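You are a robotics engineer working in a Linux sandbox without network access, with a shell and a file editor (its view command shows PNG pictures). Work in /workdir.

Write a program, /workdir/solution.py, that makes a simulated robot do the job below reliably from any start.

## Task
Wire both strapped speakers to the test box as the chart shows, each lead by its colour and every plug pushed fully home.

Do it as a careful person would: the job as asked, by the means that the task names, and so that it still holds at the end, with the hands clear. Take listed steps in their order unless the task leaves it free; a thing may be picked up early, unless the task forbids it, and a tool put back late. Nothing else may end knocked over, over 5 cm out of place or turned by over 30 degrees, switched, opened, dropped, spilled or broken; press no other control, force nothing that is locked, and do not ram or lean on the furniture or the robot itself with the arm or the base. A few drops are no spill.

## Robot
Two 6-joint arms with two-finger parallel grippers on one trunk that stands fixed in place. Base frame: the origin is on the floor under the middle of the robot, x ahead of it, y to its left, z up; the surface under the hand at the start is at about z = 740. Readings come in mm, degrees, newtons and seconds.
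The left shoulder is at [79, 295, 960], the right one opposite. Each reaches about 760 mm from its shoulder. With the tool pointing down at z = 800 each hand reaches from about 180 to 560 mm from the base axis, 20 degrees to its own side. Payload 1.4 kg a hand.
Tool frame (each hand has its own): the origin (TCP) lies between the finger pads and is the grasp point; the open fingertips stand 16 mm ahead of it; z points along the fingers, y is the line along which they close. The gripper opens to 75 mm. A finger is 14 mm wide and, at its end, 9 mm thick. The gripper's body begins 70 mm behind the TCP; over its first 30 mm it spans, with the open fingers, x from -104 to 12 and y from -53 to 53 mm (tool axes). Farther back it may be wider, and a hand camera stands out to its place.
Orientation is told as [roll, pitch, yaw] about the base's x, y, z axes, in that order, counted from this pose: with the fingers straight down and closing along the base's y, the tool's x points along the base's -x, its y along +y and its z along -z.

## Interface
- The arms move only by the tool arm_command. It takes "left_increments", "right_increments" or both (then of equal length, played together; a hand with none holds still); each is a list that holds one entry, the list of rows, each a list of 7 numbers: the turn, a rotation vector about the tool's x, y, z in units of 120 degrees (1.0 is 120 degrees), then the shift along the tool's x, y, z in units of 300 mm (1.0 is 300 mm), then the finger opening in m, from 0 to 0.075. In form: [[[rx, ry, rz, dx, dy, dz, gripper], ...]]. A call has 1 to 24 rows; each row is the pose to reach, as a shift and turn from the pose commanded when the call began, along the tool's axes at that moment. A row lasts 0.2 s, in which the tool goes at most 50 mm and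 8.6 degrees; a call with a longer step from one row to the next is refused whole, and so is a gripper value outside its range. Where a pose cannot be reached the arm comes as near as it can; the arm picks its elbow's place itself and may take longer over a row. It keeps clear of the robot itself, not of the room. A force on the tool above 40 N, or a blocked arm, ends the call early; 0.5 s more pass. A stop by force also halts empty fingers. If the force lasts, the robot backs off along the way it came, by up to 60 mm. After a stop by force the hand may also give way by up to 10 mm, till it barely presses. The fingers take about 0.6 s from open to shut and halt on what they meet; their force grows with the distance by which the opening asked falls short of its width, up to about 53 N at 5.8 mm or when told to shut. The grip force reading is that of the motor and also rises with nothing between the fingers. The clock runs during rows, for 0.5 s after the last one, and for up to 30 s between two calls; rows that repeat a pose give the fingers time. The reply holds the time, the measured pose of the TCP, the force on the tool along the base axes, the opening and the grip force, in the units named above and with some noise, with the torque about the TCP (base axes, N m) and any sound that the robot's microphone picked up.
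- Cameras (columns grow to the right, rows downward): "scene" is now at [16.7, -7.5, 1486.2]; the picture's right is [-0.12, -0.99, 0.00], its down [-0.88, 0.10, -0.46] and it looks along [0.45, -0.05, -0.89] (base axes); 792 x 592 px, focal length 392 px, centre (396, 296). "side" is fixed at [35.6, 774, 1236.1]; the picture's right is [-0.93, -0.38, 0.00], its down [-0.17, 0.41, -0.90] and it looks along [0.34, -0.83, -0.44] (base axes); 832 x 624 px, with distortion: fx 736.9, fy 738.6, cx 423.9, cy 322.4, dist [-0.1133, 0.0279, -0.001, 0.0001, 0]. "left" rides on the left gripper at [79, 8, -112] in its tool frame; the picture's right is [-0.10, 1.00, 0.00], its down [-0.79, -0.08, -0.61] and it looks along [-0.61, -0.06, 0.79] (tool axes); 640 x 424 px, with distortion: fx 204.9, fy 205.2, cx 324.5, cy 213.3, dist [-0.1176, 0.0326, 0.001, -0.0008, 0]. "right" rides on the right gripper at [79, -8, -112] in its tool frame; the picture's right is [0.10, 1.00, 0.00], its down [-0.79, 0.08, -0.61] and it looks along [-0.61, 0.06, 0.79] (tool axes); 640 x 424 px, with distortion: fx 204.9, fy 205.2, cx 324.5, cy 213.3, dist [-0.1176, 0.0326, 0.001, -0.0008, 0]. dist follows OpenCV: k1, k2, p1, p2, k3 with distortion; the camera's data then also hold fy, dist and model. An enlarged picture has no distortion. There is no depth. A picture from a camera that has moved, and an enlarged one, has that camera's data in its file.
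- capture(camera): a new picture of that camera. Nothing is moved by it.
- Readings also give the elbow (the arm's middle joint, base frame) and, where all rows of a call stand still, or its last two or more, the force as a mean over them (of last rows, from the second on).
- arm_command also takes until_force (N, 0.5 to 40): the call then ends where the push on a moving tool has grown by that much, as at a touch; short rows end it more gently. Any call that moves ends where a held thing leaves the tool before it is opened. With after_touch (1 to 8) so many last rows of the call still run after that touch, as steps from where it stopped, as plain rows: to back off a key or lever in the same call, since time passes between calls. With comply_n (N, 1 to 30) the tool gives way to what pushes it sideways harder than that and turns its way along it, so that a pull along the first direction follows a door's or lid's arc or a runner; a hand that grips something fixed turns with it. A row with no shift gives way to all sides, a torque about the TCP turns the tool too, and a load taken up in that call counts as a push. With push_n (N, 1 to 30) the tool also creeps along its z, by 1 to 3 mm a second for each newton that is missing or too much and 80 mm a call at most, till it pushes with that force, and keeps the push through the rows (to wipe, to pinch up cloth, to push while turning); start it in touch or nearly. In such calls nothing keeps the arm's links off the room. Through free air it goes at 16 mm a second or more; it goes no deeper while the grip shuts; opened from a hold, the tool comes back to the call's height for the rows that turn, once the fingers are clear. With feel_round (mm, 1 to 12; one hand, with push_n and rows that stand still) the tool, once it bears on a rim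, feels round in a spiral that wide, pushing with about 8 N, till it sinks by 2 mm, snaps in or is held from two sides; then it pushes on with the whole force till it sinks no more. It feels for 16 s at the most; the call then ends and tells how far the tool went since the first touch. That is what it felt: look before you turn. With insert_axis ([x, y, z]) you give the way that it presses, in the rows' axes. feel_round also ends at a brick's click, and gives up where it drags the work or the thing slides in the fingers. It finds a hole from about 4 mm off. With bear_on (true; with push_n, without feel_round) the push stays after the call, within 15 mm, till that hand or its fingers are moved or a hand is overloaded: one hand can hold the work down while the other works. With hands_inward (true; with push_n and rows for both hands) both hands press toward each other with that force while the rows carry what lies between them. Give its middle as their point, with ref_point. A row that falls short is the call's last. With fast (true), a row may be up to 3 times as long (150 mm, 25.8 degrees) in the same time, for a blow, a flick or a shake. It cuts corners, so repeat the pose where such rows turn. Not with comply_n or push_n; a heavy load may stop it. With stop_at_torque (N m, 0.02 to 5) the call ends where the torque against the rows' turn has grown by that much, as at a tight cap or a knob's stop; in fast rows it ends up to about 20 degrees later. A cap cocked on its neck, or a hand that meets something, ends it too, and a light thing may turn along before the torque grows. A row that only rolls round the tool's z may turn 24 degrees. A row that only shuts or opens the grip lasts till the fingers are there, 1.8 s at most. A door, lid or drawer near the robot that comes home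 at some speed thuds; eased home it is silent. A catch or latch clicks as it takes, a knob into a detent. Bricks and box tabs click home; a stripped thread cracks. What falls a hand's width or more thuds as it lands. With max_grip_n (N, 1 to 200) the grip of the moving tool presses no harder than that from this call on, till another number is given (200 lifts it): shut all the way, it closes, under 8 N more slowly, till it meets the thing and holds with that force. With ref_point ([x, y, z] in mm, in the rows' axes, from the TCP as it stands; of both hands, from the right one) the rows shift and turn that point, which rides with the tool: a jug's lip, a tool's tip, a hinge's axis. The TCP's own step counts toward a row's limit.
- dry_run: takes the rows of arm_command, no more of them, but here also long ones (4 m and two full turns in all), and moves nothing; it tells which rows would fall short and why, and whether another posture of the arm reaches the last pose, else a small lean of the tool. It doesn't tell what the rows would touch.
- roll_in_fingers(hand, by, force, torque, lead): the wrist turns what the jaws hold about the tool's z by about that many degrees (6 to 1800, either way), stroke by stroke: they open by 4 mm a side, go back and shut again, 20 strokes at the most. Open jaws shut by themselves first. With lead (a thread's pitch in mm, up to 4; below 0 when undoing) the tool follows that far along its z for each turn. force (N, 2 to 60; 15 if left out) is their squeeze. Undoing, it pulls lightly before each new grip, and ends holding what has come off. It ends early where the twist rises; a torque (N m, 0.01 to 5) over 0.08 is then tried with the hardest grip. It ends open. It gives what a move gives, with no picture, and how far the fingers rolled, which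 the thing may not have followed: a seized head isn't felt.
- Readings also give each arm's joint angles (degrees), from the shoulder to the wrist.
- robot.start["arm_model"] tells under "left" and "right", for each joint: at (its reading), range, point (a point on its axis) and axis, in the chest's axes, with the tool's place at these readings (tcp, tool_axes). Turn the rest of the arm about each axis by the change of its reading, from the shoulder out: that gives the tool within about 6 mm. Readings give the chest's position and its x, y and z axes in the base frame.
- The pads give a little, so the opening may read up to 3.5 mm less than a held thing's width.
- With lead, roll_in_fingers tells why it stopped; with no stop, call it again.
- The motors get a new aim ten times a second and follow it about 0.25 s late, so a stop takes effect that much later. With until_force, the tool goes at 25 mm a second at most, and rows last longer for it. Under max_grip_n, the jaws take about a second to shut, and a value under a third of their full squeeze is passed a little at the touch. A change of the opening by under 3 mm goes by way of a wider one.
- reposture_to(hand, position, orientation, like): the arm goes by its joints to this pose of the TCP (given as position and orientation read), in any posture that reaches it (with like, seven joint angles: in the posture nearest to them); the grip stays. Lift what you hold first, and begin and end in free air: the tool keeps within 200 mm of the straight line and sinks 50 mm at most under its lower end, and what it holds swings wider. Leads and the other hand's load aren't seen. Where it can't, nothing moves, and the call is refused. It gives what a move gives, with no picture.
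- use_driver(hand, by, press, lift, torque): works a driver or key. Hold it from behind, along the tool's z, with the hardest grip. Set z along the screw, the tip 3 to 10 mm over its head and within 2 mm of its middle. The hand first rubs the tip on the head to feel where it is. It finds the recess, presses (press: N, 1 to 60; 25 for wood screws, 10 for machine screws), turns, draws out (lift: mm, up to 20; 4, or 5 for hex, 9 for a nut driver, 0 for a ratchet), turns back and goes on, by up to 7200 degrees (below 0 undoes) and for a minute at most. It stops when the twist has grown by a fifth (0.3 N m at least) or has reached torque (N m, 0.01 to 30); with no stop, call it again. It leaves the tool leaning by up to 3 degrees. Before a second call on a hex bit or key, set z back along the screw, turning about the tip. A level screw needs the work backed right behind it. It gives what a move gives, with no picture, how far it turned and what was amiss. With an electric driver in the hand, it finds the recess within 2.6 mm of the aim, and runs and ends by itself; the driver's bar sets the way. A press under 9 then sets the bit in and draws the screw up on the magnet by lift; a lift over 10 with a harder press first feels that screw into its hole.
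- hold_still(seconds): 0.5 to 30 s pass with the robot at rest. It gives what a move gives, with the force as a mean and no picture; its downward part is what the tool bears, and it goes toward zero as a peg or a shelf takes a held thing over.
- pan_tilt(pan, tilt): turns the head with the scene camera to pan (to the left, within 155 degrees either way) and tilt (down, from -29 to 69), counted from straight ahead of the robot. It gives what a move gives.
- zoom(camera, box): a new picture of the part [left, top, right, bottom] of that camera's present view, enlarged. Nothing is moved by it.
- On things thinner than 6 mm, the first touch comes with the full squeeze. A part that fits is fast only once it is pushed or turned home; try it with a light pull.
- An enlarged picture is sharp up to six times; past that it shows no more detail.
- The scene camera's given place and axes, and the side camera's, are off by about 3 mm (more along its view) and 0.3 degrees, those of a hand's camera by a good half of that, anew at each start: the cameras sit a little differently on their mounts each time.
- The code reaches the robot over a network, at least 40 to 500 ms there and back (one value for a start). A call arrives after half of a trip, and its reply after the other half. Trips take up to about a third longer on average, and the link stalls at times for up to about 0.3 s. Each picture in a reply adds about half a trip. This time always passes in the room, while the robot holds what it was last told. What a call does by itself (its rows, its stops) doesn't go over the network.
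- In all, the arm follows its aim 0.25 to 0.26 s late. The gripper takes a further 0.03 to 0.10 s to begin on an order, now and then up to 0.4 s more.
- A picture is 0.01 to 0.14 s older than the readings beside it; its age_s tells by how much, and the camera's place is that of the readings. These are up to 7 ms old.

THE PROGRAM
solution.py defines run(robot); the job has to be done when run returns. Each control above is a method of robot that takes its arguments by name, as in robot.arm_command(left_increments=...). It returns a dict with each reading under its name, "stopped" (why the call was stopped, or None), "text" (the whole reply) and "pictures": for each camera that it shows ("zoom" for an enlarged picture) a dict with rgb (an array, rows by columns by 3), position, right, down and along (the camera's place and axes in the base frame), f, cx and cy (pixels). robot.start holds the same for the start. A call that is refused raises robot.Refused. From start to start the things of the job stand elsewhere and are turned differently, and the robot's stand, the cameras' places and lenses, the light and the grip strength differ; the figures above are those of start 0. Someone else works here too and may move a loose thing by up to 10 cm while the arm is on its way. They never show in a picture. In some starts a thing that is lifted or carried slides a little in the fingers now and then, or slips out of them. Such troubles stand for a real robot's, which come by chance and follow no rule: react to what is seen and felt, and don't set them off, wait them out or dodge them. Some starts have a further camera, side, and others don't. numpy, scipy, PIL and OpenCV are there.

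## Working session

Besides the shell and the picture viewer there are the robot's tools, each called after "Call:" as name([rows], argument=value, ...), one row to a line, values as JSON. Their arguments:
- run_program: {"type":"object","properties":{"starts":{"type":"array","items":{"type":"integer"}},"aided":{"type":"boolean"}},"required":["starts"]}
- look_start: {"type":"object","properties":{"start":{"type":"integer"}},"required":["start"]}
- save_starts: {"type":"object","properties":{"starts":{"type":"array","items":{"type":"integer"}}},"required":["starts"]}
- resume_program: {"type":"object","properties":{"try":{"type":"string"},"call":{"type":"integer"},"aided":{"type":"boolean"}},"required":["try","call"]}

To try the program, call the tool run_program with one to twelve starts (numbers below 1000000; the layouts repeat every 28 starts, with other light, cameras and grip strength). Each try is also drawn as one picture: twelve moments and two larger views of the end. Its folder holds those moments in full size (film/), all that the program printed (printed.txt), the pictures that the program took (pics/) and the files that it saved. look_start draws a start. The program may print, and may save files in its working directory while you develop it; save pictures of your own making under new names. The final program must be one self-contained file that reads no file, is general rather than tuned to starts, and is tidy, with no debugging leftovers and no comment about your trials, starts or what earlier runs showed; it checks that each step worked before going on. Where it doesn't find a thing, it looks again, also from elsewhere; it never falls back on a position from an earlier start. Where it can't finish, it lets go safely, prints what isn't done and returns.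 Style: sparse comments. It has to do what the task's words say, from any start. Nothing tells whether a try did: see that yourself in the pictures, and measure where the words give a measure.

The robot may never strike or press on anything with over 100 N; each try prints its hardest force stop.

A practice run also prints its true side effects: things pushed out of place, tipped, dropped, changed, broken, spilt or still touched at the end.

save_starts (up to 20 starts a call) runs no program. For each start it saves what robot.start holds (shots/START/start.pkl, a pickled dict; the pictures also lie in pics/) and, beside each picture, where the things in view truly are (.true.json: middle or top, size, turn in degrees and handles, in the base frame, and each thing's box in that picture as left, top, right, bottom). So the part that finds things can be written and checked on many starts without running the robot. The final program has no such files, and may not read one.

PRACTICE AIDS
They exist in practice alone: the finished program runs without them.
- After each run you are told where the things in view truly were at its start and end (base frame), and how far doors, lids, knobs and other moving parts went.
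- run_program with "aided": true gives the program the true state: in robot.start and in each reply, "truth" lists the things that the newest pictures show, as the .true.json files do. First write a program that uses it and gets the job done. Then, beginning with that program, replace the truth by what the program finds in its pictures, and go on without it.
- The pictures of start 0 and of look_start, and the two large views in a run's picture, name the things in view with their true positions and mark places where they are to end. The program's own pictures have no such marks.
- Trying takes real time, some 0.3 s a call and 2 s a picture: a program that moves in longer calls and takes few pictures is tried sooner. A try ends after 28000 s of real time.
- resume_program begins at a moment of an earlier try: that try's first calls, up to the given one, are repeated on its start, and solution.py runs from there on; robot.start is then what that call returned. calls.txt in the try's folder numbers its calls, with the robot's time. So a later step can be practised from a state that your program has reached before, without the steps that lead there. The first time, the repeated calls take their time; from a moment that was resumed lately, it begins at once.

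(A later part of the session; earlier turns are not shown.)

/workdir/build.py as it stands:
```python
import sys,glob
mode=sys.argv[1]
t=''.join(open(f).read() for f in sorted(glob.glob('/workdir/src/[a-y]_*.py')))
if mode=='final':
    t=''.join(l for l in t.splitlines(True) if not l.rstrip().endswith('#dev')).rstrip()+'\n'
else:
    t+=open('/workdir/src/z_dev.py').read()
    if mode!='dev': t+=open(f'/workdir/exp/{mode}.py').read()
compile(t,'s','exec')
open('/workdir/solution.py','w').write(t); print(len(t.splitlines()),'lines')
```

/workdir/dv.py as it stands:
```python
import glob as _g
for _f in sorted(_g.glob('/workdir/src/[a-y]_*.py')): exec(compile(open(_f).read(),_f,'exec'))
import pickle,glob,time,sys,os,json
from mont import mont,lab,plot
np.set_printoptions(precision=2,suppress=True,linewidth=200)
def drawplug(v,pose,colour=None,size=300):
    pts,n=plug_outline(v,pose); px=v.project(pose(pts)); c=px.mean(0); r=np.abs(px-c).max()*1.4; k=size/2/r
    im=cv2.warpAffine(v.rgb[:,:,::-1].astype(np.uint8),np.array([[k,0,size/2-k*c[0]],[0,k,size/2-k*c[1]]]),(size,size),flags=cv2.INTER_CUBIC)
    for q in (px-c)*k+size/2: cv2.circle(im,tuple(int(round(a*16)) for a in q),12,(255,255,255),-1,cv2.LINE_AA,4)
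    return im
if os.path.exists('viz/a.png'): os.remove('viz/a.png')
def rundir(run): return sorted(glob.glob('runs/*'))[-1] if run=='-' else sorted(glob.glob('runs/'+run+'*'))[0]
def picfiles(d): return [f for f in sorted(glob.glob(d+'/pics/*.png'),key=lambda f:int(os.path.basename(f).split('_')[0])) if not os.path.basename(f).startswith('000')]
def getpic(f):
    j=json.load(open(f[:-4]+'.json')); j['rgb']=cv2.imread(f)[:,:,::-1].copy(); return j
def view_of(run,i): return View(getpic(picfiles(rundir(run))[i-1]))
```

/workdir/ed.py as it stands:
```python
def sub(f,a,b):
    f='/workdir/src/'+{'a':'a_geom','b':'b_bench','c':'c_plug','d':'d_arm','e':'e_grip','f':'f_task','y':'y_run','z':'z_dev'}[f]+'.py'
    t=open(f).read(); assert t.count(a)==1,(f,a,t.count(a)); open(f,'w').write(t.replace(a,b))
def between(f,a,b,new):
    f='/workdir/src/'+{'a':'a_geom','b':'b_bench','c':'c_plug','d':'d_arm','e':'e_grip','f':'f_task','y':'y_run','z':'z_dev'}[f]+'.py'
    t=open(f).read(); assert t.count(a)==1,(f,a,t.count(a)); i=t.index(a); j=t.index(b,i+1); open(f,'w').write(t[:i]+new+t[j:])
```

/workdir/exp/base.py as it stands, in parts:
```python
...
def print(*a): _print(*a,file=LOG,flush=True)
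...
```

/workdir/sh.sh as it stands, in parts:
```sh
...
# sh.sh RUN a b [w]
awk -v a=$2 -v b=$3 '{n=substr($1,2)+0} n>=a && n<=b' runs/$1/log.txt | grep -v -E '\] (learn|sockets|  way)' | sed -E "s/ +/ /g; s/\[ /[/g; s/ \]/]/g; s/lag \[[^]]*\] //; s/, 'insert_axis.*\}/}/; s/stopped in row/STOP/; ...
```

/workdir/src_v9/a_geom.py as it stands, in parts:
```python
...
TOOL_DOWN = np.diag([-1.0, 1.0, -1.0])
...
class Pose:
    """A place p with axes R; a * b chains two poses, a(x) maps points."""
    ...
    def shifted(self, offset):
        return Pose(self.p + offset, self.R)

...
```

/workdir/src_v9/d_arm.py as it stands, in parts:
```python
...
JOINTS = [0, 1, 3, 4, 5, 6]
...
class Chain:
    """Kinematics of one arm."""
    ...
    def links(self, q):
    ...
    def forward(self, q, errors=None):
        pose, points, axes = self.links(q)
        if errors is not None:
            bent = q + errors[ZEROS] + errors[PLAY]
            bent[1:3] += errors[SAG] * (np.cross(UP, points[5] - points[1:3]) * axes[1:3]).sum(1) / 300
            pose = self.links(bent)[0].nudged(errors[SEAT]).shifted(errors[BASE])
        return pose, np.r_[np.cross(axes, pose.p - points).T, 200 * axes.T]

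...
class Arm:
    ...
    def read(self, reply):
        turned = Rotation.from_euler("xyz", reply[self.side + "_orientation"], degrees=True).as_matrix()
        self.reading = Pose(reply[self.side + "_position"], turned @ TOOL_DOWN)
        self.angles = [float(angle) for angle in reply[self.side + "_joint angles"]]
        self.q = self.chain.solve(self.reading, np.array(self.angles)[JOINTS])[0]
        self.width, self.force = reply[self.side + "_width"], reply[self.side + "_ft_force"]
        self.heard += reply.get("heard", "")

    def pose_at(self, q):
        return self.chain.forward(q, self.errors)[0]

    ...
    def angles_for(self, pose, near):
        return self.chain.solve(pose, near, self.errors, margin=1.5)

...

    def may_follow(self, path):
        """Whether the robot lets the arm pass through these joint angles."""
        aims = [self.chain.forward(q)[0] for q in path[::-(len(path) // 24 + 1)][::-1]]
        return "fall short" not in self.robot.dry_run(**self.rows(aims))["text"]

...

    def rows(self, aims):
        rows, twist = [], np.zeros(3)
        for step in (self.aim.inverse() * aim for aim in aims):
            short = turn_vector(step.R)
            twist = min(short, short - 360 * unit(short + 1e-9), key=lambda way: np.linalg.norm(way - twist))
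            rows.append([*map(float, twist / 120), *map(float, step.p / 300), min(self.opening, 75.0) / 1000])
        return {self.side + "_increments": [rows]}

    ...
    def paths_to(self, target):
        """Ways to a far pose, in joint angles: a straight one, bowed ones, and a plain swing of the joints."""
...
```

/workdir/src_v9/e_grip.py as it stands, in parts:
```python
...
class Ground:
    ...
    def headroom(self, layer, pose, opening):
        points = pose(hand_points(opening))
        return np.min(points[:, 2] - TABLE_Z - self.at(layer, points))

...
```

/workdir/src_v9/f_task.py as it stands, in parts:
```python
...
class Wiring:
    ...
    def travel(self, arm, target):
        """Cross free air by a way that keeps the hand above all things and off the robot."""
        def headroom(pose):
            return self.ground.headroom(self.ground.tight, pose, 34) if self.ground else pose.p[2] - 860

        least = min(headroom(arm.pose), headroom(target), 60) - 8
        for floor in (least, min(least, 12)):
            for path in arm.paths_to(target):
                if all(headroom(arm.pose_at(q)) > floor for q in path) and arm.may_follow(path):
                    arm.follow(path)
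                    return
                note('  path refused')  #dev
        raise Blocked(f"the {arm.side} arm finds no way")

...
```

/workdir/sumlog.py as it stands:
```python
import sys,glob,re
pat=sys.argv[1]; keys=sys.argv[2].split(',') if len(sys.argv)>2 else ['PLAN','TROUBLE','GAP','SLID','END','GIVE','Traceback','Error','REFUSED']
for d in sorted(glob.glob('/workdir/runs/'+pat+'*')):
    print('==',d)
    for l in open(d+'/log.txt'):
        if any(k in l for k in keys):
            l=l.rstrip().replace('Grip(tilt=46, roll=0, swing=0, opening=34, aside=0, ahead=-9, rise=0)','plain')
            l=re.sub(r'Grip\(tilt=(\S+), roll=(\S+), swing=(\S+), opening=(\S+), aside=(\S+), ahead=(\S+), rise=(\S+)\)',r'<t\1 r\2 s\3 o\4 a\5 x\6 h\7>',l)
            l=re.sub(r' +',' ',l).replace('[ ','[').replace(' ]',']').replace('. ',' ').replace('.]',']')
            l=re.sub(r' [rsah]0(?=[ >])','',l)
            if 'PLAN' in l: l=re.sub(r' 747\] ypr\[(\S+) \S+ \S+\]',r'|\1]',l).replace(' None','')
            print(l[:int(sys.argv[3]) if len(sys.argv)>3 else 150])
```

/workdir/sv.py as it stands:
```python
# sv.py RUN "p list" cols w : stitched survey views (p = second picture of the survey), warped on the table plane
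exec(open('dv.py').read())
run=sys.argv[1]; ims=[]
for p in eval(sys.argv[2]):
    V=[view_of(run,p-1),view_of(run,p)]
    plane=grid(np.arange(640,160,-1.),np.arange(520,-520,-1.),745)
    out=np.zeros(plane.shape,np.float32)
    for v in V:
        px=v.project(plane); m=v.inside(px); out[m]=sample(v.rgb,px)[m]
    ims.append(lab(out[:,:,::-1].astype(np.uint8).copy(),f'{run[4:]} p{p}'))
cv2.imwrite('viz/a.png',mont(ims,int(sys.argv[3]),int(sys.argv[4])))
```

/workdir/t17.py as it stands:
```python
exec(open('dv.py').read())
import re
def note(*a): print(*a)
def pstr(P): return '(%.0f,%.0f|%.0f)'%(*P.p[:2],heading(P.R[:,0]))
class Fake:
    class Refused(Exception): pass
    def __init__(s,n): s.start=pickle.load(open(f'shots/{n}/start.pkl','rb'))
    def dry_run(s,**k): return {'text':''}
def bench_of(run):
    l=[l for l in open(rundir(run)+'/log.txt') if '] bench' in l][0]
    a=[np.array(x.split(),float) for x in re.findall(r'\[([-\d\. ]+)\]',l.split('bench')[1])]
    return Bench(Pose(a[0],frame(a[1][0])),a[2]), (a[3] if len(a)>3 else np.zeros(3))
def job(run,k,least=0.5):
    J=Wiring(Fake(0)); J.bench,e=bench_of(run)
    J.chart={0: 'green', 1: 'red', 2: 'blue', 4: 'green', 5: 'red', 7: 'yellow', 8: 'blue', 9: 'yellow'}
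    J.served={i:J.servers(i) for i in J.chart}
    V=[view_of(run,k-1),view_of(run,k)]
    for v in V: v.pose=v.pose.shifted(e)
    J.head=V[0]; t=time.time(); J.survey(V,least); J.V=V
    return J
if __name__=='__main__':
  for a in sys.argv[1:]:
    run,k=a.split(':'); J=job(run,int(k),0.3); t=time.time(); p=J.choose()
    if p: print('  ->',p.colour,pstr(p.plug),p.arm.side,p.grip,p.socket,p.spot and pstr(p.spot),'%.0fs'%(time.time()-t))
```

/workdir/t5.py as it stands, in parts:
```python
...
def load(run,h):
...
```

```bash
cd /workdir && f=runs/029_start203/log.txt; awk -F'[][ ]' '($2>=780 && $2<=800) || ($2>=973 && $2<=1100)' $f | grep -v -E "  way|option|learn|sockets" | sed -E 's/lag \[[^]]*\] //; s/, .insert_axis.*\}//; s/Grip\(.*\) //' | cut -c1-200 | grep -v -E "tip |push " | head -90
```

```text
[780 p144] PLAN green [ 188. -156.  747.] ypr[73.7 -0.  -0. ] left None [ 249. -120.  747.] ypr[90. -0.  0.] None
[782 p144]   mv l [207.  -82.7 870.8] ypr[-87.1  41.3 -11.7] F [1.8, -2.6, -2.3] w 49.3 stopped in row 18 (left hand): the arm was blocked (arm near the robot's body); the commanded pose is now the me
[782 p144] TROUBLE the left arm was stopped: stopped in row 18 (left hand): the arm was blocked (arm near the robot's body); the commanded pose is now the measured one 
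[784 p144]   mv l [266.9 449.9 997.9] ypr[ 0.6 11.9 -0.8] F [-4.6, -5.2, -5.6] w 49.3   
[785 p144]   mv l [267.3 449.5 997.9] ypr[ 0.5 12.  -0.8] F [-0.3, -0.3, 0.4] w 49.3  relax 
[787 p146] SURVEY seated [1, 2, 4, 5, 7, 8, 9] home [1, 2, 4, 5, 7, 8, 9] 
[789 p146]   mv l [300.4 111.8 949.3] ypr[ 0.1 -5.  -0.1] F [-8.9, 6.2, -3.9] w 49.3   
[792 p147]   mv l [298.5 327.7 949.7] ypr[ 0.2 -5.2 -0.1] F [-3.2, -1.6, -0.4] w 49.3   
[795 p148]   mv l [267.6 448.8 998.9] ypr[-0.1 11.8  0. ] F [-0.5, -0.1, -5.0] w 49.3   
[797 p148]   mv r [ 297.5 -108.9  949.2] ypr[ 0.  -5.9  0.4] F [-3.7, -4.0, -2.2] w 26.6   
[800 p149]   mv r [ 294.9 -330.9  949.6] ypr[-0.6 -6.5 -0.6] F [-2.0, 1.2, -1.1] w 26.6   
[973 p154] PLAN green [ 391.4 -196.2  747. ] ypr[-43.6  -0.    0. ] left 0 None None
[975 p154]   mv l [ 376.4 -182.   856.7] ypr[-43.4  45.7  -0. ] F [-4.5, 9.3, 0.7] w 24.6   
[976 p155] plug [ 1.  -2.5 -1.7] ypr[-0.6 -0.7 -0.9] 0.99 0.93
[977 p155]   mv l [ 375.4 -184.6  786.7] ypr[-44.3  45.6  -0.1] F [-0.1, 0.6, 3.3] w 24.6   
[978 p156] plug [ 1.6  1.4 -0.8] ypr[ 0.3 -0.7 -1.2] 1.0 0.96
[979 p156]   mv l [ 377.2 -182.2  767.5] ypr[-44.4  45.2   0.5] F [-3.0, 4.3, 2.4] w 24.6   
[980 p156]   mv l [ 377.9 -187.9  772. ] ypr[-43.8  46.6  -0.3] F [0.3, 0.5, -1.8] w 24.6   
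[981 p156]   mv l [ 379.2 -185.   770.9] ypr[-43.8  46.2   0. ] F [1.4, -2.2, -3.5] w 24.6   
[982 p156]   mv l [ 376.3 -185.7  759.2] ypr[-43.9  45.9  -0. ] F [-0.1, 2.2, 2.7] w 24.6   
[983 p157] plug low [ 0.72  1.67 -1.66] [ 1.4  1.7 -1.7] ypr[ 0.1 -0.9 -1.1] 0.91
[984 p157]   mv l [ 377.9 -184.4  756.6] ypr[-43.8  45.8  -0. ] F [-3.6, 4.0, 2.5] w 24.6   
[985 p158] plug low [0.64 1.08 1.03] [1.3 1.7 0.9] ypr[ 0.2 -0.9 -0.7] 0.91
[986 p158]   mv l [ 378.5 -185.1  756.7] ypr[-43.6  46.   -0.1] F [-1.0, 1.2, 1.6] w 13.5  {'max_grip_n': 7} 
[986 p158] gentle 13.5
[987 p158]   mv l [ 378.6 -185.2  756.9] ypr[-43.6  46.1  -0.1] F [-0.8, 0.9, 1.7] w 12.4  {'max_grip_n': 200} 
[988 p159] DRAW [ 40. -38.  -0.] False
[989 p159]   mv l [ 368.7 -184.5  817.6] ypr[-43.8  45.7   0.1] F [4.3, -5.8, -2.5] w 12.4   
[990 p160]   path refused
[992 p160]   mv l [369.4 239.6 837.5] ypr[-0.4 45.7 -0.3] F [-2.6, 0.4, 2.2] w 12.4   
[993 p160]   mv l [366.3 241.2 796. ] ypr[-0.4 45.4  0.1] F [0.4, -1.0, 4.3] w 12.4   
[995 p161]   mv l [373.6 240.3 783.9] ypr[ 0.1 46.   0.1] F [-5.1, 0.2, 4.5] w 12.4   
[997 p163] disc (array([ 0.  ,  1.14, -1.97]), np.float64(8.144246865811844))
[998 p163]   mv l [389.9 239.8 794.9] ypr[-0.  46.2 -0.2] F [-0.7, -1.6, -3.9] w 12.4   
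[999 p163]   mv l [395.7 241.1 794.1] ypr[-0.1 45.7 -0.4] F [-4.5, -1.4, 1.6] w 12.4   
[1001 p165] held [0.7 1.6 1.3] ypr[-0.1 -0.8 -0.2] 0.67
[1002 p165]   mv l [399.4 238.8 792.2] ypr[-0.3 46.3 -0.3] F [-2.5, 1.6, 2.8] w 12.4   
[1003 p165]   mv l [404.2 239.5 793.9] ypr[-0.1 46.7  0.3] F [-3.3, 1.2, 2.0] w 12.4   
[1004 p165]   mv l [407.9 238.7 793.5] ypr[ 0.  46.7 -0. ] F [-4.1, 0.2, 2.1] w 12.4   
[1005 p165]   mv l [409.3 238.7 792.3] ypr[-0.8 46.4  0.4] F [-3.1, -1.8, -0.1] w 12.4   
[1006 p165]   mv l [409.7 239.8 791.6] ypr[-0.3 45.7  0.2] F [-2.0, -1.0, 1.9] w 12.4   
[1007 p165]   mv l [410.3 239.5 792. ] ypr[ 0.4 46.4 -0.3] F [-5.4, -1.5, 3.0] w 12.4   
[1008 p165]   mv l [411.  239.5 792.1] ypr[ 0.6 46.8 -0.6] F [-6.0, 0.6, 3.9] w 12.4   
[1009 p165]   mv l [411.3 239.6 792.6] ypr[ 0.1 47.  -0.1] F [-9.9, 0.3, -3.1] w 12.4   
[1010 p165]   mv l [408.2 238.6 790.6] ypr[-0.1 46.2 -0.2] F [2.8, 0.4, -1.8] w 12.4  relax 
[1011 p165]   mv l [395.5 238.1 789.4] ypr[-0.1 46.7 -0. ] F [6.9, 0.0, -4.7] w 12.4   
[1012 p165]   mv l [372.5 240.  783.3] ypr[-0.7 46.6  0.8] F [3.9, 0.7, -2.9] w 12.4   
[1014 p167] disc (array([-0.  , -0.89,  2.77]), np.float64(8.069402450970125))
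[1015 p167]   mv l [386.  237.4 796.1] ypr[-0.4 46.4  0.3] F [-1.1, -0.5, -8.4] w 12.4   
[1016 p167]   mv l [395.  240.4 796.5] ypr[-0.2 46.6  0.2] F [-4.1, -0.3, 1.3] w 12.4   
[1018 p169] held [0.8 1.6 1.3] ypr[-0.1 -0.8 -0.3] 0.64
[1019 p169]   mv l [403.3 237.4 797.1] ypr[-0.5 47.   0.4] F [-6.0, 2.4, 3.0] w 12.3   
[1020 p169]   mv l [404.4 238.9 795.8] ypr[-0.5 46.5  0.8] F [-2.3, -0.5, 3.9] w 12.3   
[1021 p169]   mv l [404.8 238.  795.9] ypr[-0.5 46.5  0.2] F [-3.0, -1.4, -0.9] w 12.3   
[1022 p169]   mv l [405.5 237.6 796.7] ypr[-0.4 46.7  0.2] F [0.5, -0.6, -3.9] w 12.3   
[1023 p169]   mv l [405.6 239.9 795.6] ypr[-0.5 46.5  0.9] F [-3.6, 0.5, 2.6] w 12.3   
[1024 p169]   mv l [409.8 238.5 795.8] ypr[-0.5 46.5  0.6] F [-3.2, -0.7, 0.6] w 12.3   
[1025 p169]   mv l [409.7 238.5 794.9] ypr[-0.6 46.   0.8] F [-4.9, -0.2, 1.3] w 12.3   
[1026 p169]   mv l [410.4 238.2 794.4] ypr[-0.4 46.1  0.4] F [-6.8, -0.2, 1.1] w 12.3   
[1027 p169]   mv l [410.8 238.4 794.3] ypr[-0.4 47.   0.2] F [-5.3, -1.5, -0.2] w 12.3   
[1028 p169]   mv l [411.6 238.2 794.4] ypr[-0.4 47.1  0.3] F [-8.9, 0.8, -2.3] w 12.3   
[1029 p169]   mv l [409.  236.7 792.8] ypr[-0.9 46.6  0.4] F [2.7, -0.3, 1.6] w 12.3  relax 
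[1030 p169]   mv l [395.7 236.  791.1] ypr[-0.6 46.2  0.4] F [4.0, -0.1, -3.6] w 12.3   
[1031 p169]   mv l [392.5 239.6 796.4] ypr[-0.8 46.1  1. ] F [2.0, -2.0, -4.1] w 12.3   
[1033 p171] held [0.9 1.6 1.3] ypr[-0.2 -0.7 -0.4] 0.57
[1034 p171]   mv l [400.  237.9 798.6] ypr[-0.6 46.4  0.8] F [-4.5, 0.0, 0.8] w 12.3   
[1035 p171]   mv l [405.  238.7 798.1] ypr[-0.2 46.5  0.6] F [-0.8, -0.8, -1.4] w 12.3   
[1036 p171]   mv l [405.5 238.6 798.5] ypr[-0.4 46.6  0.5] F [0.3, -0.9, -1.4] w 12.3   
[1037 p171]   mv l [406.2 238.7 798.5] ypr[-0.6 46.6  0.7] F [-3.4, -0.7, 0.5] w 12.3   
[1038 p171]   mv l [409.7 239.5 799. ] ypr[-0.7 46.5  0.9] F [-2.8, -0.4, 0.1] w 12.3   
[1039 p171]   mv l [410.7 238.7 796.7] ypr[-0.3 46.2  0.6] F [-4.4, 0.8, 2.2] w 12.3   
[1040 p171]   mv l [412.9 239.7 796.8] ypr[ 0.1 46.7  0.5] F [-0.4, -1.1, 3.0] w 12.3   
[1041 p171]   mv l [414.2 239.9 797. ] ypr[ 0.2 46.9 -0.1] F [-5.2, -1.4, 0.0] w 12.3   
[1042 p171]   mv l [414.9 239.4 797.6] ypr[ 0.1 47.   0.1] F [-6.0, 1.3, -0.8] w 12.3   
[1043 p171]   mv l [425.4 239.7 797.5] ypr[-0.2 46.4  0.7] F [-18.1, 1.0, 5.7] w 12.3  {'push_n': 8 heard: snap
[1044 p171]   mv l [426.4 239.6 797.9] ypr[-0.1 46.4  0.5] F [-25.4, 0.7, 7.8] w 12.3  {'push_n': 11 
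[1045 p171]   mv l [423.5 239.3 796.8] ypr[-0.4 45.8  0.7] F [1.7, -2.3, -0.1] w 12.3  relax 
[1046 p171]   mv l [423.5 239.5 796.7] ypr[-0.5 45.8  0.8] F [-0.3, -0.3, 0.9] w 26.8  {'max_grip_n': 200} 
[1047 p171]   mv l [384.2 240.5 865.9] ypr[-0.2 46.1  0.5] F [5.4, 0.5, -3.0] w 26.8   
[1049 p171]   mv l [266.5 447.4 997.5] ypr[ 0.2 11.  -0.3] F [-4.2, -4.5, -5.6] w 26.8   
[1051 p173] weak yellow [334.1 -89.7 747. ] ypr[101.7  -0.   -0. ] 0.63 0.43
[1051 p173] SURVEY seated [0, 1, 2, 4, 5, 8, 9] home [0, 1, 2, 4, 5, 8, 9] y(334,-90|102)
[1055 p173] PLAN yellow [334.1 -89.7 747. ] ypr[101.7  -0.   -0. ] right None [279. -80. 747.] ypr[90. -0.  0.] None
[1057 p173]   mv r [ 361.6 -196.1  857.8] ypr[101.5  23.    0.2] F [-2.9, -1.3, 0.7] w 19.8   
[1058 p174] cord [ 0.  -2.5  0. ] ypr[ 0. -0.  0.] 0.93
[1059 p174]   mv r [ 363.5 -197.4  797.9] ypr[101.7  22.9   0. ] F [-0.5, 0.8, 2.6] w 19.8   
[1060 p174]   mv r [ 361.6 -196.4  795.8] ypr[101.5  22.9   0.7] F [0.1, -1.2, -0.3] w 19.8   
[1061 p174]   mv r [ 364.1 -197.   798. ] ypr[101.4  23.1   0.4] F [-0.5, 2.2, -3.2] w 19.8   
[1062 p175] cord [ 0.  -0.5 -0. ] ypr[ 0. -0.  0.] 0.98
[1063 p175]   mv r [ 363.  -196.1  772.9] ypr[101.7  22.9  -0.2] F [-3.4, -0.4, 3.2] w 19.8   
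```

```bash
cd /workdir && grep -h -B0 -E "mv .*(stopped in row)" runs/02[3-9]_*/log.txt | grep -v push_n | sed -E 's/lag \[[^]]*\] //; s/the commanded pose.*//; s/\(the readings.*//' | cut -c1-230; f=runs/029_start203/log.txt; awk -F'[][ ]' '($2>=1066 && $2<=1080)' $f | grep -v -E "  way|option|learn|sockets" | cut -c1-200;  awk -F'[][ ]' '($2>=780 && $2<=782)' $f | grep -v "  way" | cut -c1-250
```

```text
[234 p60]   mv l [281.5  61.4 759.5] ypr[-53.5  46.1  -0.8] F [0.4, 0.0, -0.4] w 17.9 stopped in row 1 (left hand): the force on the tool passed its limit at 40 N 
--
--
[1220 p292]   mv r [ 259.2 -126.8  762.3] ypr[97.1 46.8  0.8] F [-0.4, 0.3, -0.6] w 13.0 stopped in row 1 (right hand): the force on the tool passed its limit at 40 N 
--
[287 p76]   mv r [ 303.6 -153.   759.3] ypr[64.3 46.6  0.5] F [0.9, -0.8, 0.3] w 12.9 stopped in row 2 (right hand): the force on the tool passed its limit at 40 N 
--
--
[62 p16]   mv l [458.9 190.2 773.2] ypr[-59.2  48.4  -4.3] F [-3.0, 1.4, -0.3] w 23.3 stopped in row 7 (left hand): the force on the tool passed its limit at 40 N 
--
[609 p139]   mv l [413.4   3.9 796.9] ypr[-46.6  18.6  35.4] F [5.4, -5.3, -2.9] w 1.7 stopped in row 12 (left hand): the force on the tool passed its limit at 40 N 
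--
[615 p139]   mv l [419.9   6.5 789.3] ypr[-62.   16.7  21.1] F [-4.7, 7.5, 0.0] w 1.3 stopped in row 10 (left hand): the arm was blocked; 
--
[1078 p214]   mv l [486.7 138.8 802.2] ypr[10.5 52.3  6.8] F [-1.0, -0.8, 1.9] w 24.5 stopped in row 2 (left hand): the force on the tool passed its limit at 41 N 
--
[1157 p223]   mv l [482.1 130.7 797.4] ypr[12.5 47.7  0.6] F [-1.8, -1.1, 1.7] w 33.4 stopped in row 1 (left hand): the force on the tool passed its limit at 44 N 
--
[1195 p227]   mv l [486.8 132.1 802.5] ypr[10.4 51.6  5.3] F [0.1, -1.8, 1.6] w 24.8 stopped in row 1 (left hand): the force on the tool passed its limit at 48 N 
--
[1233 p231]   mv l [486.9 135.2 803.8] ypr[11.  51.2  4.4] F [-2.2, -1.2, 0.9] w 24.9 stopped in row 1 (left hand): the force on the tool passed its limit at 42 N 
--
[490 p111]   mv r [236.5 -50.3 784.9] ypr[102.8  49.5  -1.3] F [1.2, 2.1, -4.0] w 15.6 stopped in row 1 (right hand): the force on the tool passed its limit at 162 N 
--
[2708 p492]   mv r [ 289.6 -145.8  760.6] ypr[79.3 46.6  1.6] F [0.3, -0.5, 0.1] w 1.3 stopped in row 1 (right hand): the force on the tool passed its limit at 40 N 
--
[3497 p627]   mv l [ 316.2 -122.6  767. ] ypr[-76.4  16.6  10.9] F [2.3, 1.2, 0.6] w 2.6 stopped in row 14 (left hand): the arm was blocked; 
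--
[929 p186]   mv l [212.9 361.6 757.5] ypr[75.9 -0.8  1.3] F [0.0, 0.6, 0.0] w 12.5 stopped in row 1 (left hand): the force on the tool passed its limit at 40 N 
--
--
--
--
[546 p130]   mv r [ 299.5 -257.6  758.2] ypr[-90.1  -0.1   0.2] F [2.0, -0.2, -0.4] w 19.8 stopped in row 1 (right hand): the force on the tool passed its limit at 40 N 
--
--
--
[526 p112]   mv l [332.2 152.1 759.9] ypr[-72.7  46.5  -1. ] F [-0.4, 0.8, -0.3] w 16.0 stopped in row 1 (left hand): the force on the tool passed its limit at 40 N 
--
[708 p152]   mv r [ 233.  -146.3  766.8] ypr[94.3 46.2  0.3] F [0.4, 0.9, -2.9] w 20.4 stopped in row 1 (right hand): the force on the tool passed its limit at 40 N 
--
[849 p176]   mv l [249.6  32.6 756.3] ypr[65.   0.2  0.8] F [0.1, 0.8, 1.2] w 16.6 stopped in row 1 (left hand): the force on the tool passed its limit at 40 N 
--
[389 p98]   mv r [ 448.9 -350.5  787.1] ypr[-1.8 45.   1.2] F [0.0, -0.4, 0.0] w 12.5 stopped in row 2 (right hand): the arm was blocked; 
--
[452 p119]   mv l [294.9 -82.8 760. ] ypr[-68.5  46.7  -1. ] F [0.7, -0.8, -0.6] w 3.4 stopped in row 3 (left hand): the force on the tool passed its limit at 40 N 
--
[529 p135]   mv r [ 253.3 -152.3  762.8] ypr[69.7 45.  -0.3] F [-0.1, -0.1, 0.1] w 33.5 stopped in row 4 (right hand): the force on the tool passed its limit at 40 N 
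--
[635 p139]   mv r [286.4  63.7 759.5] ypr[88.1 43.1 -0.7] F [2.1, -0.4, 0.5] w 2.2 stopped in row 3 (right hand): the force on the tool passed its limit at 40 N 
--
[1122 p174]   mv r [282.   89.  758.2] ypr[177.3  -0.2   0.3] F [0.1, 0.3, -0.4] w 2.0 stopped in row 1 (right hand): the force on the tool passed its limit at 40 N 
--
--
[661 p122]   mv l [349.7  41.8 892.3] ypr[ -1.7  51.8 -39. ] F [-1.8, -4.1, -3.4] w 12.3 stopped in row 13 (left hand): the force on the tool passed its limit at 43 N 
--
[854 p171]   mv r [ 415.  -305.7  806. ] ypr[ 0.1 58.5  0.5] F [-1.1, -0.7, -0.1] w 12.5 stopped in row 6 (right hand): the force on the tool passed its limit at 40 N 
--
--
--
--
--
--
--
--
--
[782 p144]   mv l [207.  -82.7 870.8] ypr[-87.1  41.3 -11.7] F [1.8, -2.6, -2.3] w 49.3 stopped in row 18 (left hand): the arm was blocked (arm near the robot's body); 
--
[1076 p175]   mv r [ 354.5 -215.8  839.8] ypr[ 89.9   5.5 -13.4] F [3.7, -3.1, -4.3] w 3.3 stopped in row 7 (right hand): the force on the tool passed its limit at 42 N 
--
[1066 p175]   mv r [ 365.  -196.1  760.9] ypr[101.5  23.    0.3] lag [-0.14  0.61  0.5  -0.79 -0.29 -0.38] F [-0.4, 1.1, 2.6] w 19.8   
[1067 p175]   mv r [ 365.  -195.6  758.8] ypr[101.5  23.    0.4] lag [ 0.07  0.52  0.71 -1.3  -0.01 -0.23] F [-1.7, -0.5, 3.8] w 19.8   
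[1068 p175]   mv r [ 365.4 -196.1  758.7] ypr[101.4  22.9   0.2] lag [-0.02  0.95  0.82 -1.9   0.17 -0.41] F [0.7, -0.9, 6.3] w 19.6   
[1069 p175]   mv r [ 365.  -195.3  758.5] ypr[101.5  22.9   0.3] lag [-0.06  1.58  1.06 -3.   -0.09 -0.58] F [-0.4, -0.5, 9.7] w 19.6   
[1070 p175]   mv r [ 363.5 -195.6  758.3] ypr[101.3  23.    0.6] lag [-0.03  1.59  0.93 -3.13  0.02 -0.63] F [-1.2, -0.7, 9.7] w 3.3  {'max_grip_n': 7} 
[1070 p175] gentle 3.3
[1071 p175]   mv r [ 363.5 -195.6  758.3] ypr[101.3  23.    0.6] lag [-0.03  1.59  0.93 -3.13  0.02 -0.63] F [-2.6, -1.4, 9.2] w 3.3  {'max_grip_n': 200} 
[1071 p175] DRAW [  7. -34.   0.] True
[1073 p175]   mv r [ 368.5 -227.7  760.7] ypr[101.6  23.    0.8] lag [-0.66  0.48 -0.74  0.73  0.12 -0.73] F [-4.2, 0.8, 0.0] w 3.3   
[1074 p175]   mv r [ 367.8 -228.6  824.3] ypr[101.5  23.    1.1] lag [-0.53 -0.91 -0.7   0.62  0.1  -0.57] F [-4.6, 2.2, -3.8] w 3.3   
[1076 p175]   mv r [ 354.5 -215.8  839.8] ypr[ 89.9   5.5 -13.4] lag [0. 0. 0. 0. 0. 0.] F [3.7, -3.1, -4.3] w 3.3 stopped in row 7 (right hand): the force on the tool passed its limit at 42 N (the re
[1076 p175] TROUBLE the right arm was stopped: stopped in row 7 (right hand): the force on the tool passed its limit at 42 N (the readings are from after the stop); the commanded pose is now the measu
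[1077 p175]   mv r [ 354.5 -215.9  839.6] ypr[ 89.7   5.8 -13.2] lag [ 0.23 -0.06  0.07 -0.08  0.36 -0.04] F [2.3, -4.1, -5.0] w 3.3   
[780 p144]   option green [ 188. -156.  747.] ypr[73.7 -0.  -0. ] 3.80 0.00 3.47 None [ 249. -120.  747.] ypr[90. -0.  0.]
[780 p144] PLAN green [ 188. -156.  747.] ypr[73.7 -0.  -0. ] left Grip(tilt=46, roll=-9, swing=180, opening=50, aside=-9, ahead=7, rise=0) None [ 249. -120.  747.] ypr[90. -0.  0.] None
[782 p144]   mv l [207.  -82.7 870.8] ypr[-87.1  41.3 -11.7] lag [0. 0. 0. 0. 0. 0.] F [1.8, -2.6, -2.3] w 49.3 stopped in row 18 (left hand): the arm was blocked (arm near the robot's body); the commanded pose is now the measured one  
[782 p144] TROUBLE the left arm was stopped: stopped in row 18 (left hand): the arm was blocked (arm near the robot's body); the commanded pose is now the measured one 
```

```bash
cd /workdir && python sv.py 029_start203 "[154,173,177]" 2 800; ls runs/029_start203/film | head -20
```

```text
00_0s.png
01_33s.png
02_69s.png
03_124s.png
04_176s.png
05_248s.png
06_343s.png
07_477s.png
08_622s.png
09_770s.png
10_900s.png
11_1041s.png
```

View /workdir/viz/a.png

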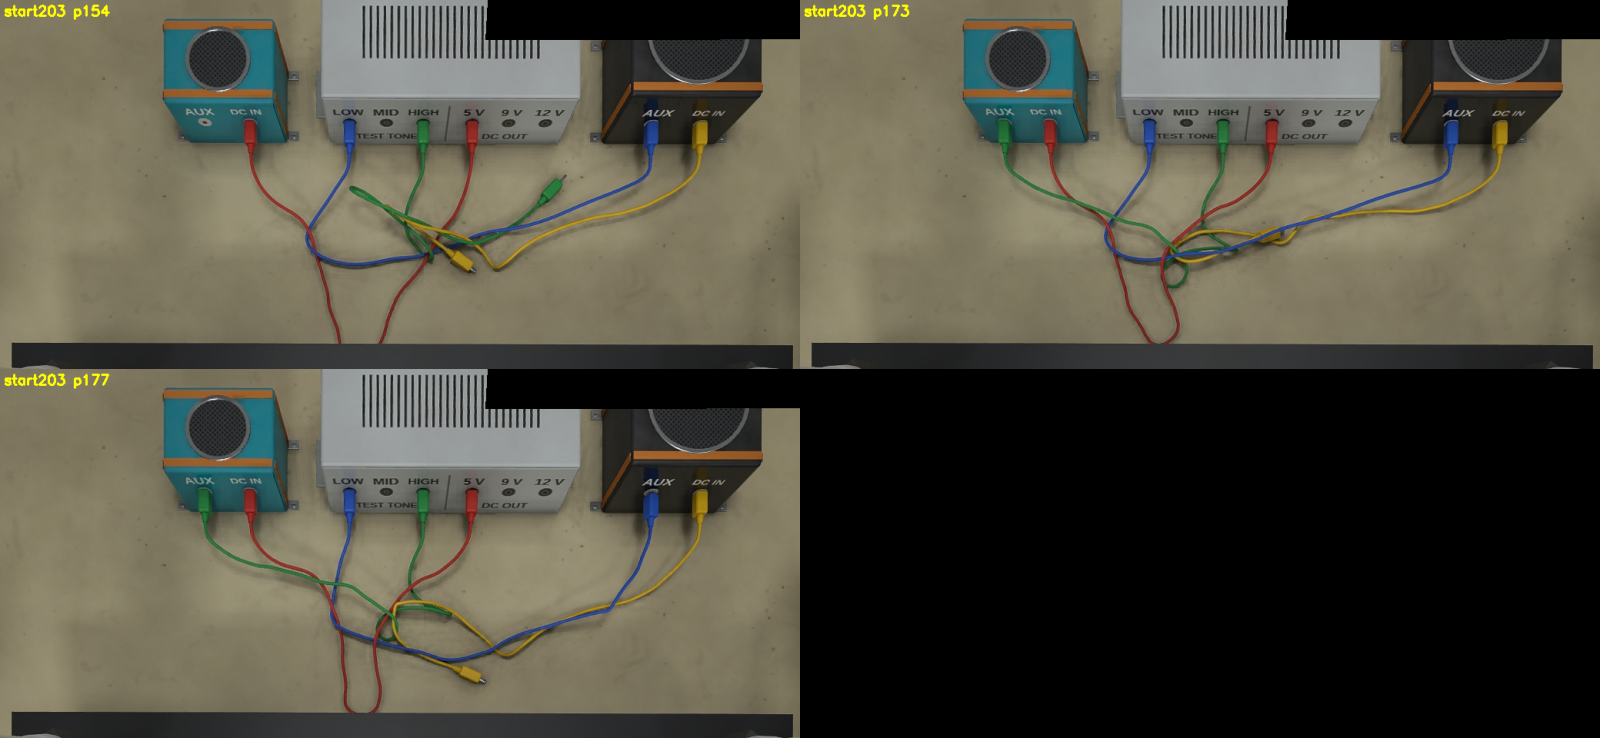

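```bash
cd /workdir && cat > t39.py <<'E'
__name__='x'
exec(open('t17.py').read())
d=rundir('029_start203'); start,log,moves=pickle.load(open(d+'/rec.pkl','rb'))
def pstr(P): return '%s ypr%s' % (P.p.round(1), (Rotation.from_matrix(P.R@TOOL_DOWN).as_euler('ZYX', degrees=True) * [1, -1, 1]).round(1))
n,k,o=log[781]; print(n,o['left_position'],o['left_orientation'],o['left_elbow'],o['left_joint angles'])
ch=Chain(start['arm_model']['left'], Pose(start["chest position"], np.array(start["chest axes"]).T))
q=np.array(o['left_joint angles'])[JOINTS]; print(ch.links(q)[1].round())
print(len(k['left_increments'][0]), np.array(k['left_increments'][0])[14:,3:6]*300)
print([ (i,l[2]['text'][:60]) for i,l in enumerate(log[775:781])])
E
python t39.py; grep learn runs/029_start203/log.txt | awk -F'[][ ]' '$2<782' | tail -2 | cut -c1-220
```

```text
arm_command [203.1, -75.4, 870.9] [-14.0, -40.0, -83.7] [104.0, 222.9, 1217.0] [59.8, 15.9, 0.0, 118.6, 13.2, 61.6, -20.7]
[[  60.  300.  919.]
 [  70.  283.  960.]
 [ 106.  220. 1214.]
 [ 215.   33. 1085.]
 [ 252.  -30. 1043.]
 [ 229.  -24.  996.]]
18 [[  98.12 -491.46  104.9 ]
 [ 104.46 -524.25  111.52]
 [ 112.51 -554.07  119.02]
 [ 118.71 -586.77  125.35]]
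[(0, 'every row is in reach'), (1, 'every row is in reach'), (2, 'every row is in reach'), (3, 'every row is in reach'), (4, 'every row is in reach'), (5, 'every row is in reach')]
[582 p135] learn 2 cost 4.7 step 2.5 True [ 0.3 -0.4  0.7 -1.8  0.2 -2.1 -0.1 -0.   0.  -0.1 -0.1 -0.   0.2 -0.9  1.   0.1 -0.1  0.   4.5 -4.4  3.5  0.5  0. ]
[586 p137] learn 2 cost 1.5 step 1.1 True [ 0.4 -0.4  0.6 -1.8  0.3 -2.   0.  -0.   0.   0.  -0.1 -0.1  0.1 -0.7  0.9  0.1 -0.1  0.   4.5 -4.2  3.4  0.5  0.1]
```

```bash
cd /workdir && python - <<'E'
from ed import *
between('d','    def may_follow(self, path):','    def rows(self, aims):','''    def may_follow(self, path, spare=0.0):
        """Whether the robot lets the arm pass through these joint angles, even if that much nearer to its body."""
        aims = [self.chain.forward(q)[0].shifted([-spare, 0, 0]) for q in path[::-(len(path) // 24 + 1)][::-1]]
        return "fall short" not in self.robot.dry_run(**self.rows(aims))["text"]

    def can_go(self, *poses):
        return self.may_follow([self.angles_for(pose, self.chain.home)[0] for pose in poses], spare=6)

''')
sub('f','''        for floor in (least, min(least, 12)):
            for path in arm.paths_to(target):
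                if all(headroom(arm.pose_at(q)) > floor for q in path) and arm.may_follow(path):
''','''        for floor, spare in ((least, 12), (least, 0), (min(least, 12), 0)):
            for path in arm.paths_to(target):
                if all(headroom(arm.pose_at(q)) > floor for q in path) and arm.may_follow(path[:-2], spare) and arm.may_follow(path):
''')
E
python - <<'E'
import pickle,sys,re,glob
n=0;r=0
for d in glob.glob('/workdir/runs/029_*'):
    t=open(d+'/log.txt').read(); r+=t.count('path refused')
    s,log,m=pickle.load(open(d+'/rec.pkl','rb')) if False else (0,[],0)
print(r)
E
grep -c dry_run runs/029_start196/calls.txt; grep -c arm_command runs/029_start196/calls.txt
```

```text
45
191
330
```

```bash
cd /workdir && python - <<'E'
from ed import *
between('d','    def may_follow(self, path, spare=0.0):','    def can_go(','''    def may_follow(self, path, spare):
        """Whether the robot would let the arm through these joint angles if each were spare mm nearer to its body."""
        aims = [self.chain.forward(q)[0].shifted([-gap, 0, 0]) for q, gap in zip(path, spare * np.ones(len(path)))]
        return "fall short" not in self.robot.dry_run(**self.rows(aims[::-(len(aims) // 24 + 1)][::-1]))["text"]

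''')
sub('f','''        for floor, spare in ((least, 12), (least, 0), (min(least, 12), 0)):
            for path in arm.paths_to(target):
                if all(headroom(arm.pose_at(q)) > floor for q in path) and arm.may_follow(path[:-2], spare) and arm.may_follow(path):
''','''        for floor, margin in ((least, 15), (least, 0), (min(least, 12), 0)):
            for path in arm.paths_to(target):
                spare = np.interp(np.linspace(0, 1, len(path)), [0, 0.15, 0.85, 1], [0, margin, margin, 0])
                if all(headroom(arm.pose_at(q)) > floor for q in path) and arm.may_follow(path, spare):
''')
E
python build.py dev; python sumlog.py 029_start199 PLAN,TROUBLE 150 | tail -34
```

```text
1828 lines
== /workdir/runs/029_start199
[62 p15] PLAN yellow [378.6 -119.9|75.1] right plain 9
[110 p28] PLAN blue [379.6 65.6|-113.6] left <t0 o34 x-2> [361.8 -40|-75]
[139 p35] PLAN blue [359.8 -34.4|-97.4] left plain 2
[183 p47] PLAN yellow [337.7 -108.1|73.9] right plain 7
[229 p59] PLAN blue [338.5 72|-94.8] left plain [361.8 0|30]
[262 p67] PLAN blue [374.1 -13.6|1.4] right plain 8
[309 p81] PLAN green [259 -66.7|97.6] right <t46 o25 x-9 h5> 4
[384 p94] PLAN red [221.1 160.1|-99.8] left plain 1
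[480 p108] PLAN green [220.2 -66.1|74.6] right <t0 o34 x-2> [331.8 80|0]
[509 p115] TROUBLE another lead hung on the green plug
[569 p117] PLAN green [220.1 -68.2|68] right <t0 o25 x7> [286.8 -20|60]
[616 p125] PLAN green [288.7 -19.3|58.3] right <t23 o20 x-52 h0.0> [331.8 240|60]
[646 p129] PLAN green [319.1 198.1|77.3] right <t46 o34 x7> [331.8 260|60]
[674 p135] TROUBLE another lead hung on the green plug
[682 p137] PLAN green [309.4 168.5|77.1] right <t46 o20 x-52 h0.0> [316.8 260|60]
[717 p141] PLAN green [311.6 213.4|70.4] right <t46 o34 x-2> [361.8 260|60]
[741 p146] TROUBLE another lead hung on the green plug
[749 p148] PLAN green [309.1 214.5|71.1] right plain [361.8 260|60]
[783 p156] PLAN green [332.8 209.4|59.4] left <t46 o25 x-9 h5> 0
[999 p178] PLAN red [176.7 167.1|-101.7] left <t46 s180 o20 x-34 h0.0> ('TUG', array([233., 468]), array([332., 360., 910]))
[1002 p179] TROUBLE the left arm's joints don't go that far
[1152 p185] PLAN red [177.6 167.1|-101.5] left <t46 s180 o20 x-34 h0.0> ('TUG', array([234., 468]), array([332., 360., 910]))
[1243 p193] PLAN red [170.1 169.7|-104.3] left <t0 o20 x-34 h0.0> ('TUG', array([217., 350]), array([332., 270., 850]))
[1288 p201] PLAN red [179.5 191.1|-151.5] left <t0 s180 o20 x-76 h0.0> [241.8 140|-90]
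[1317 p205] PLAN red [239.4 145.5|-89.1] left plain 5
```

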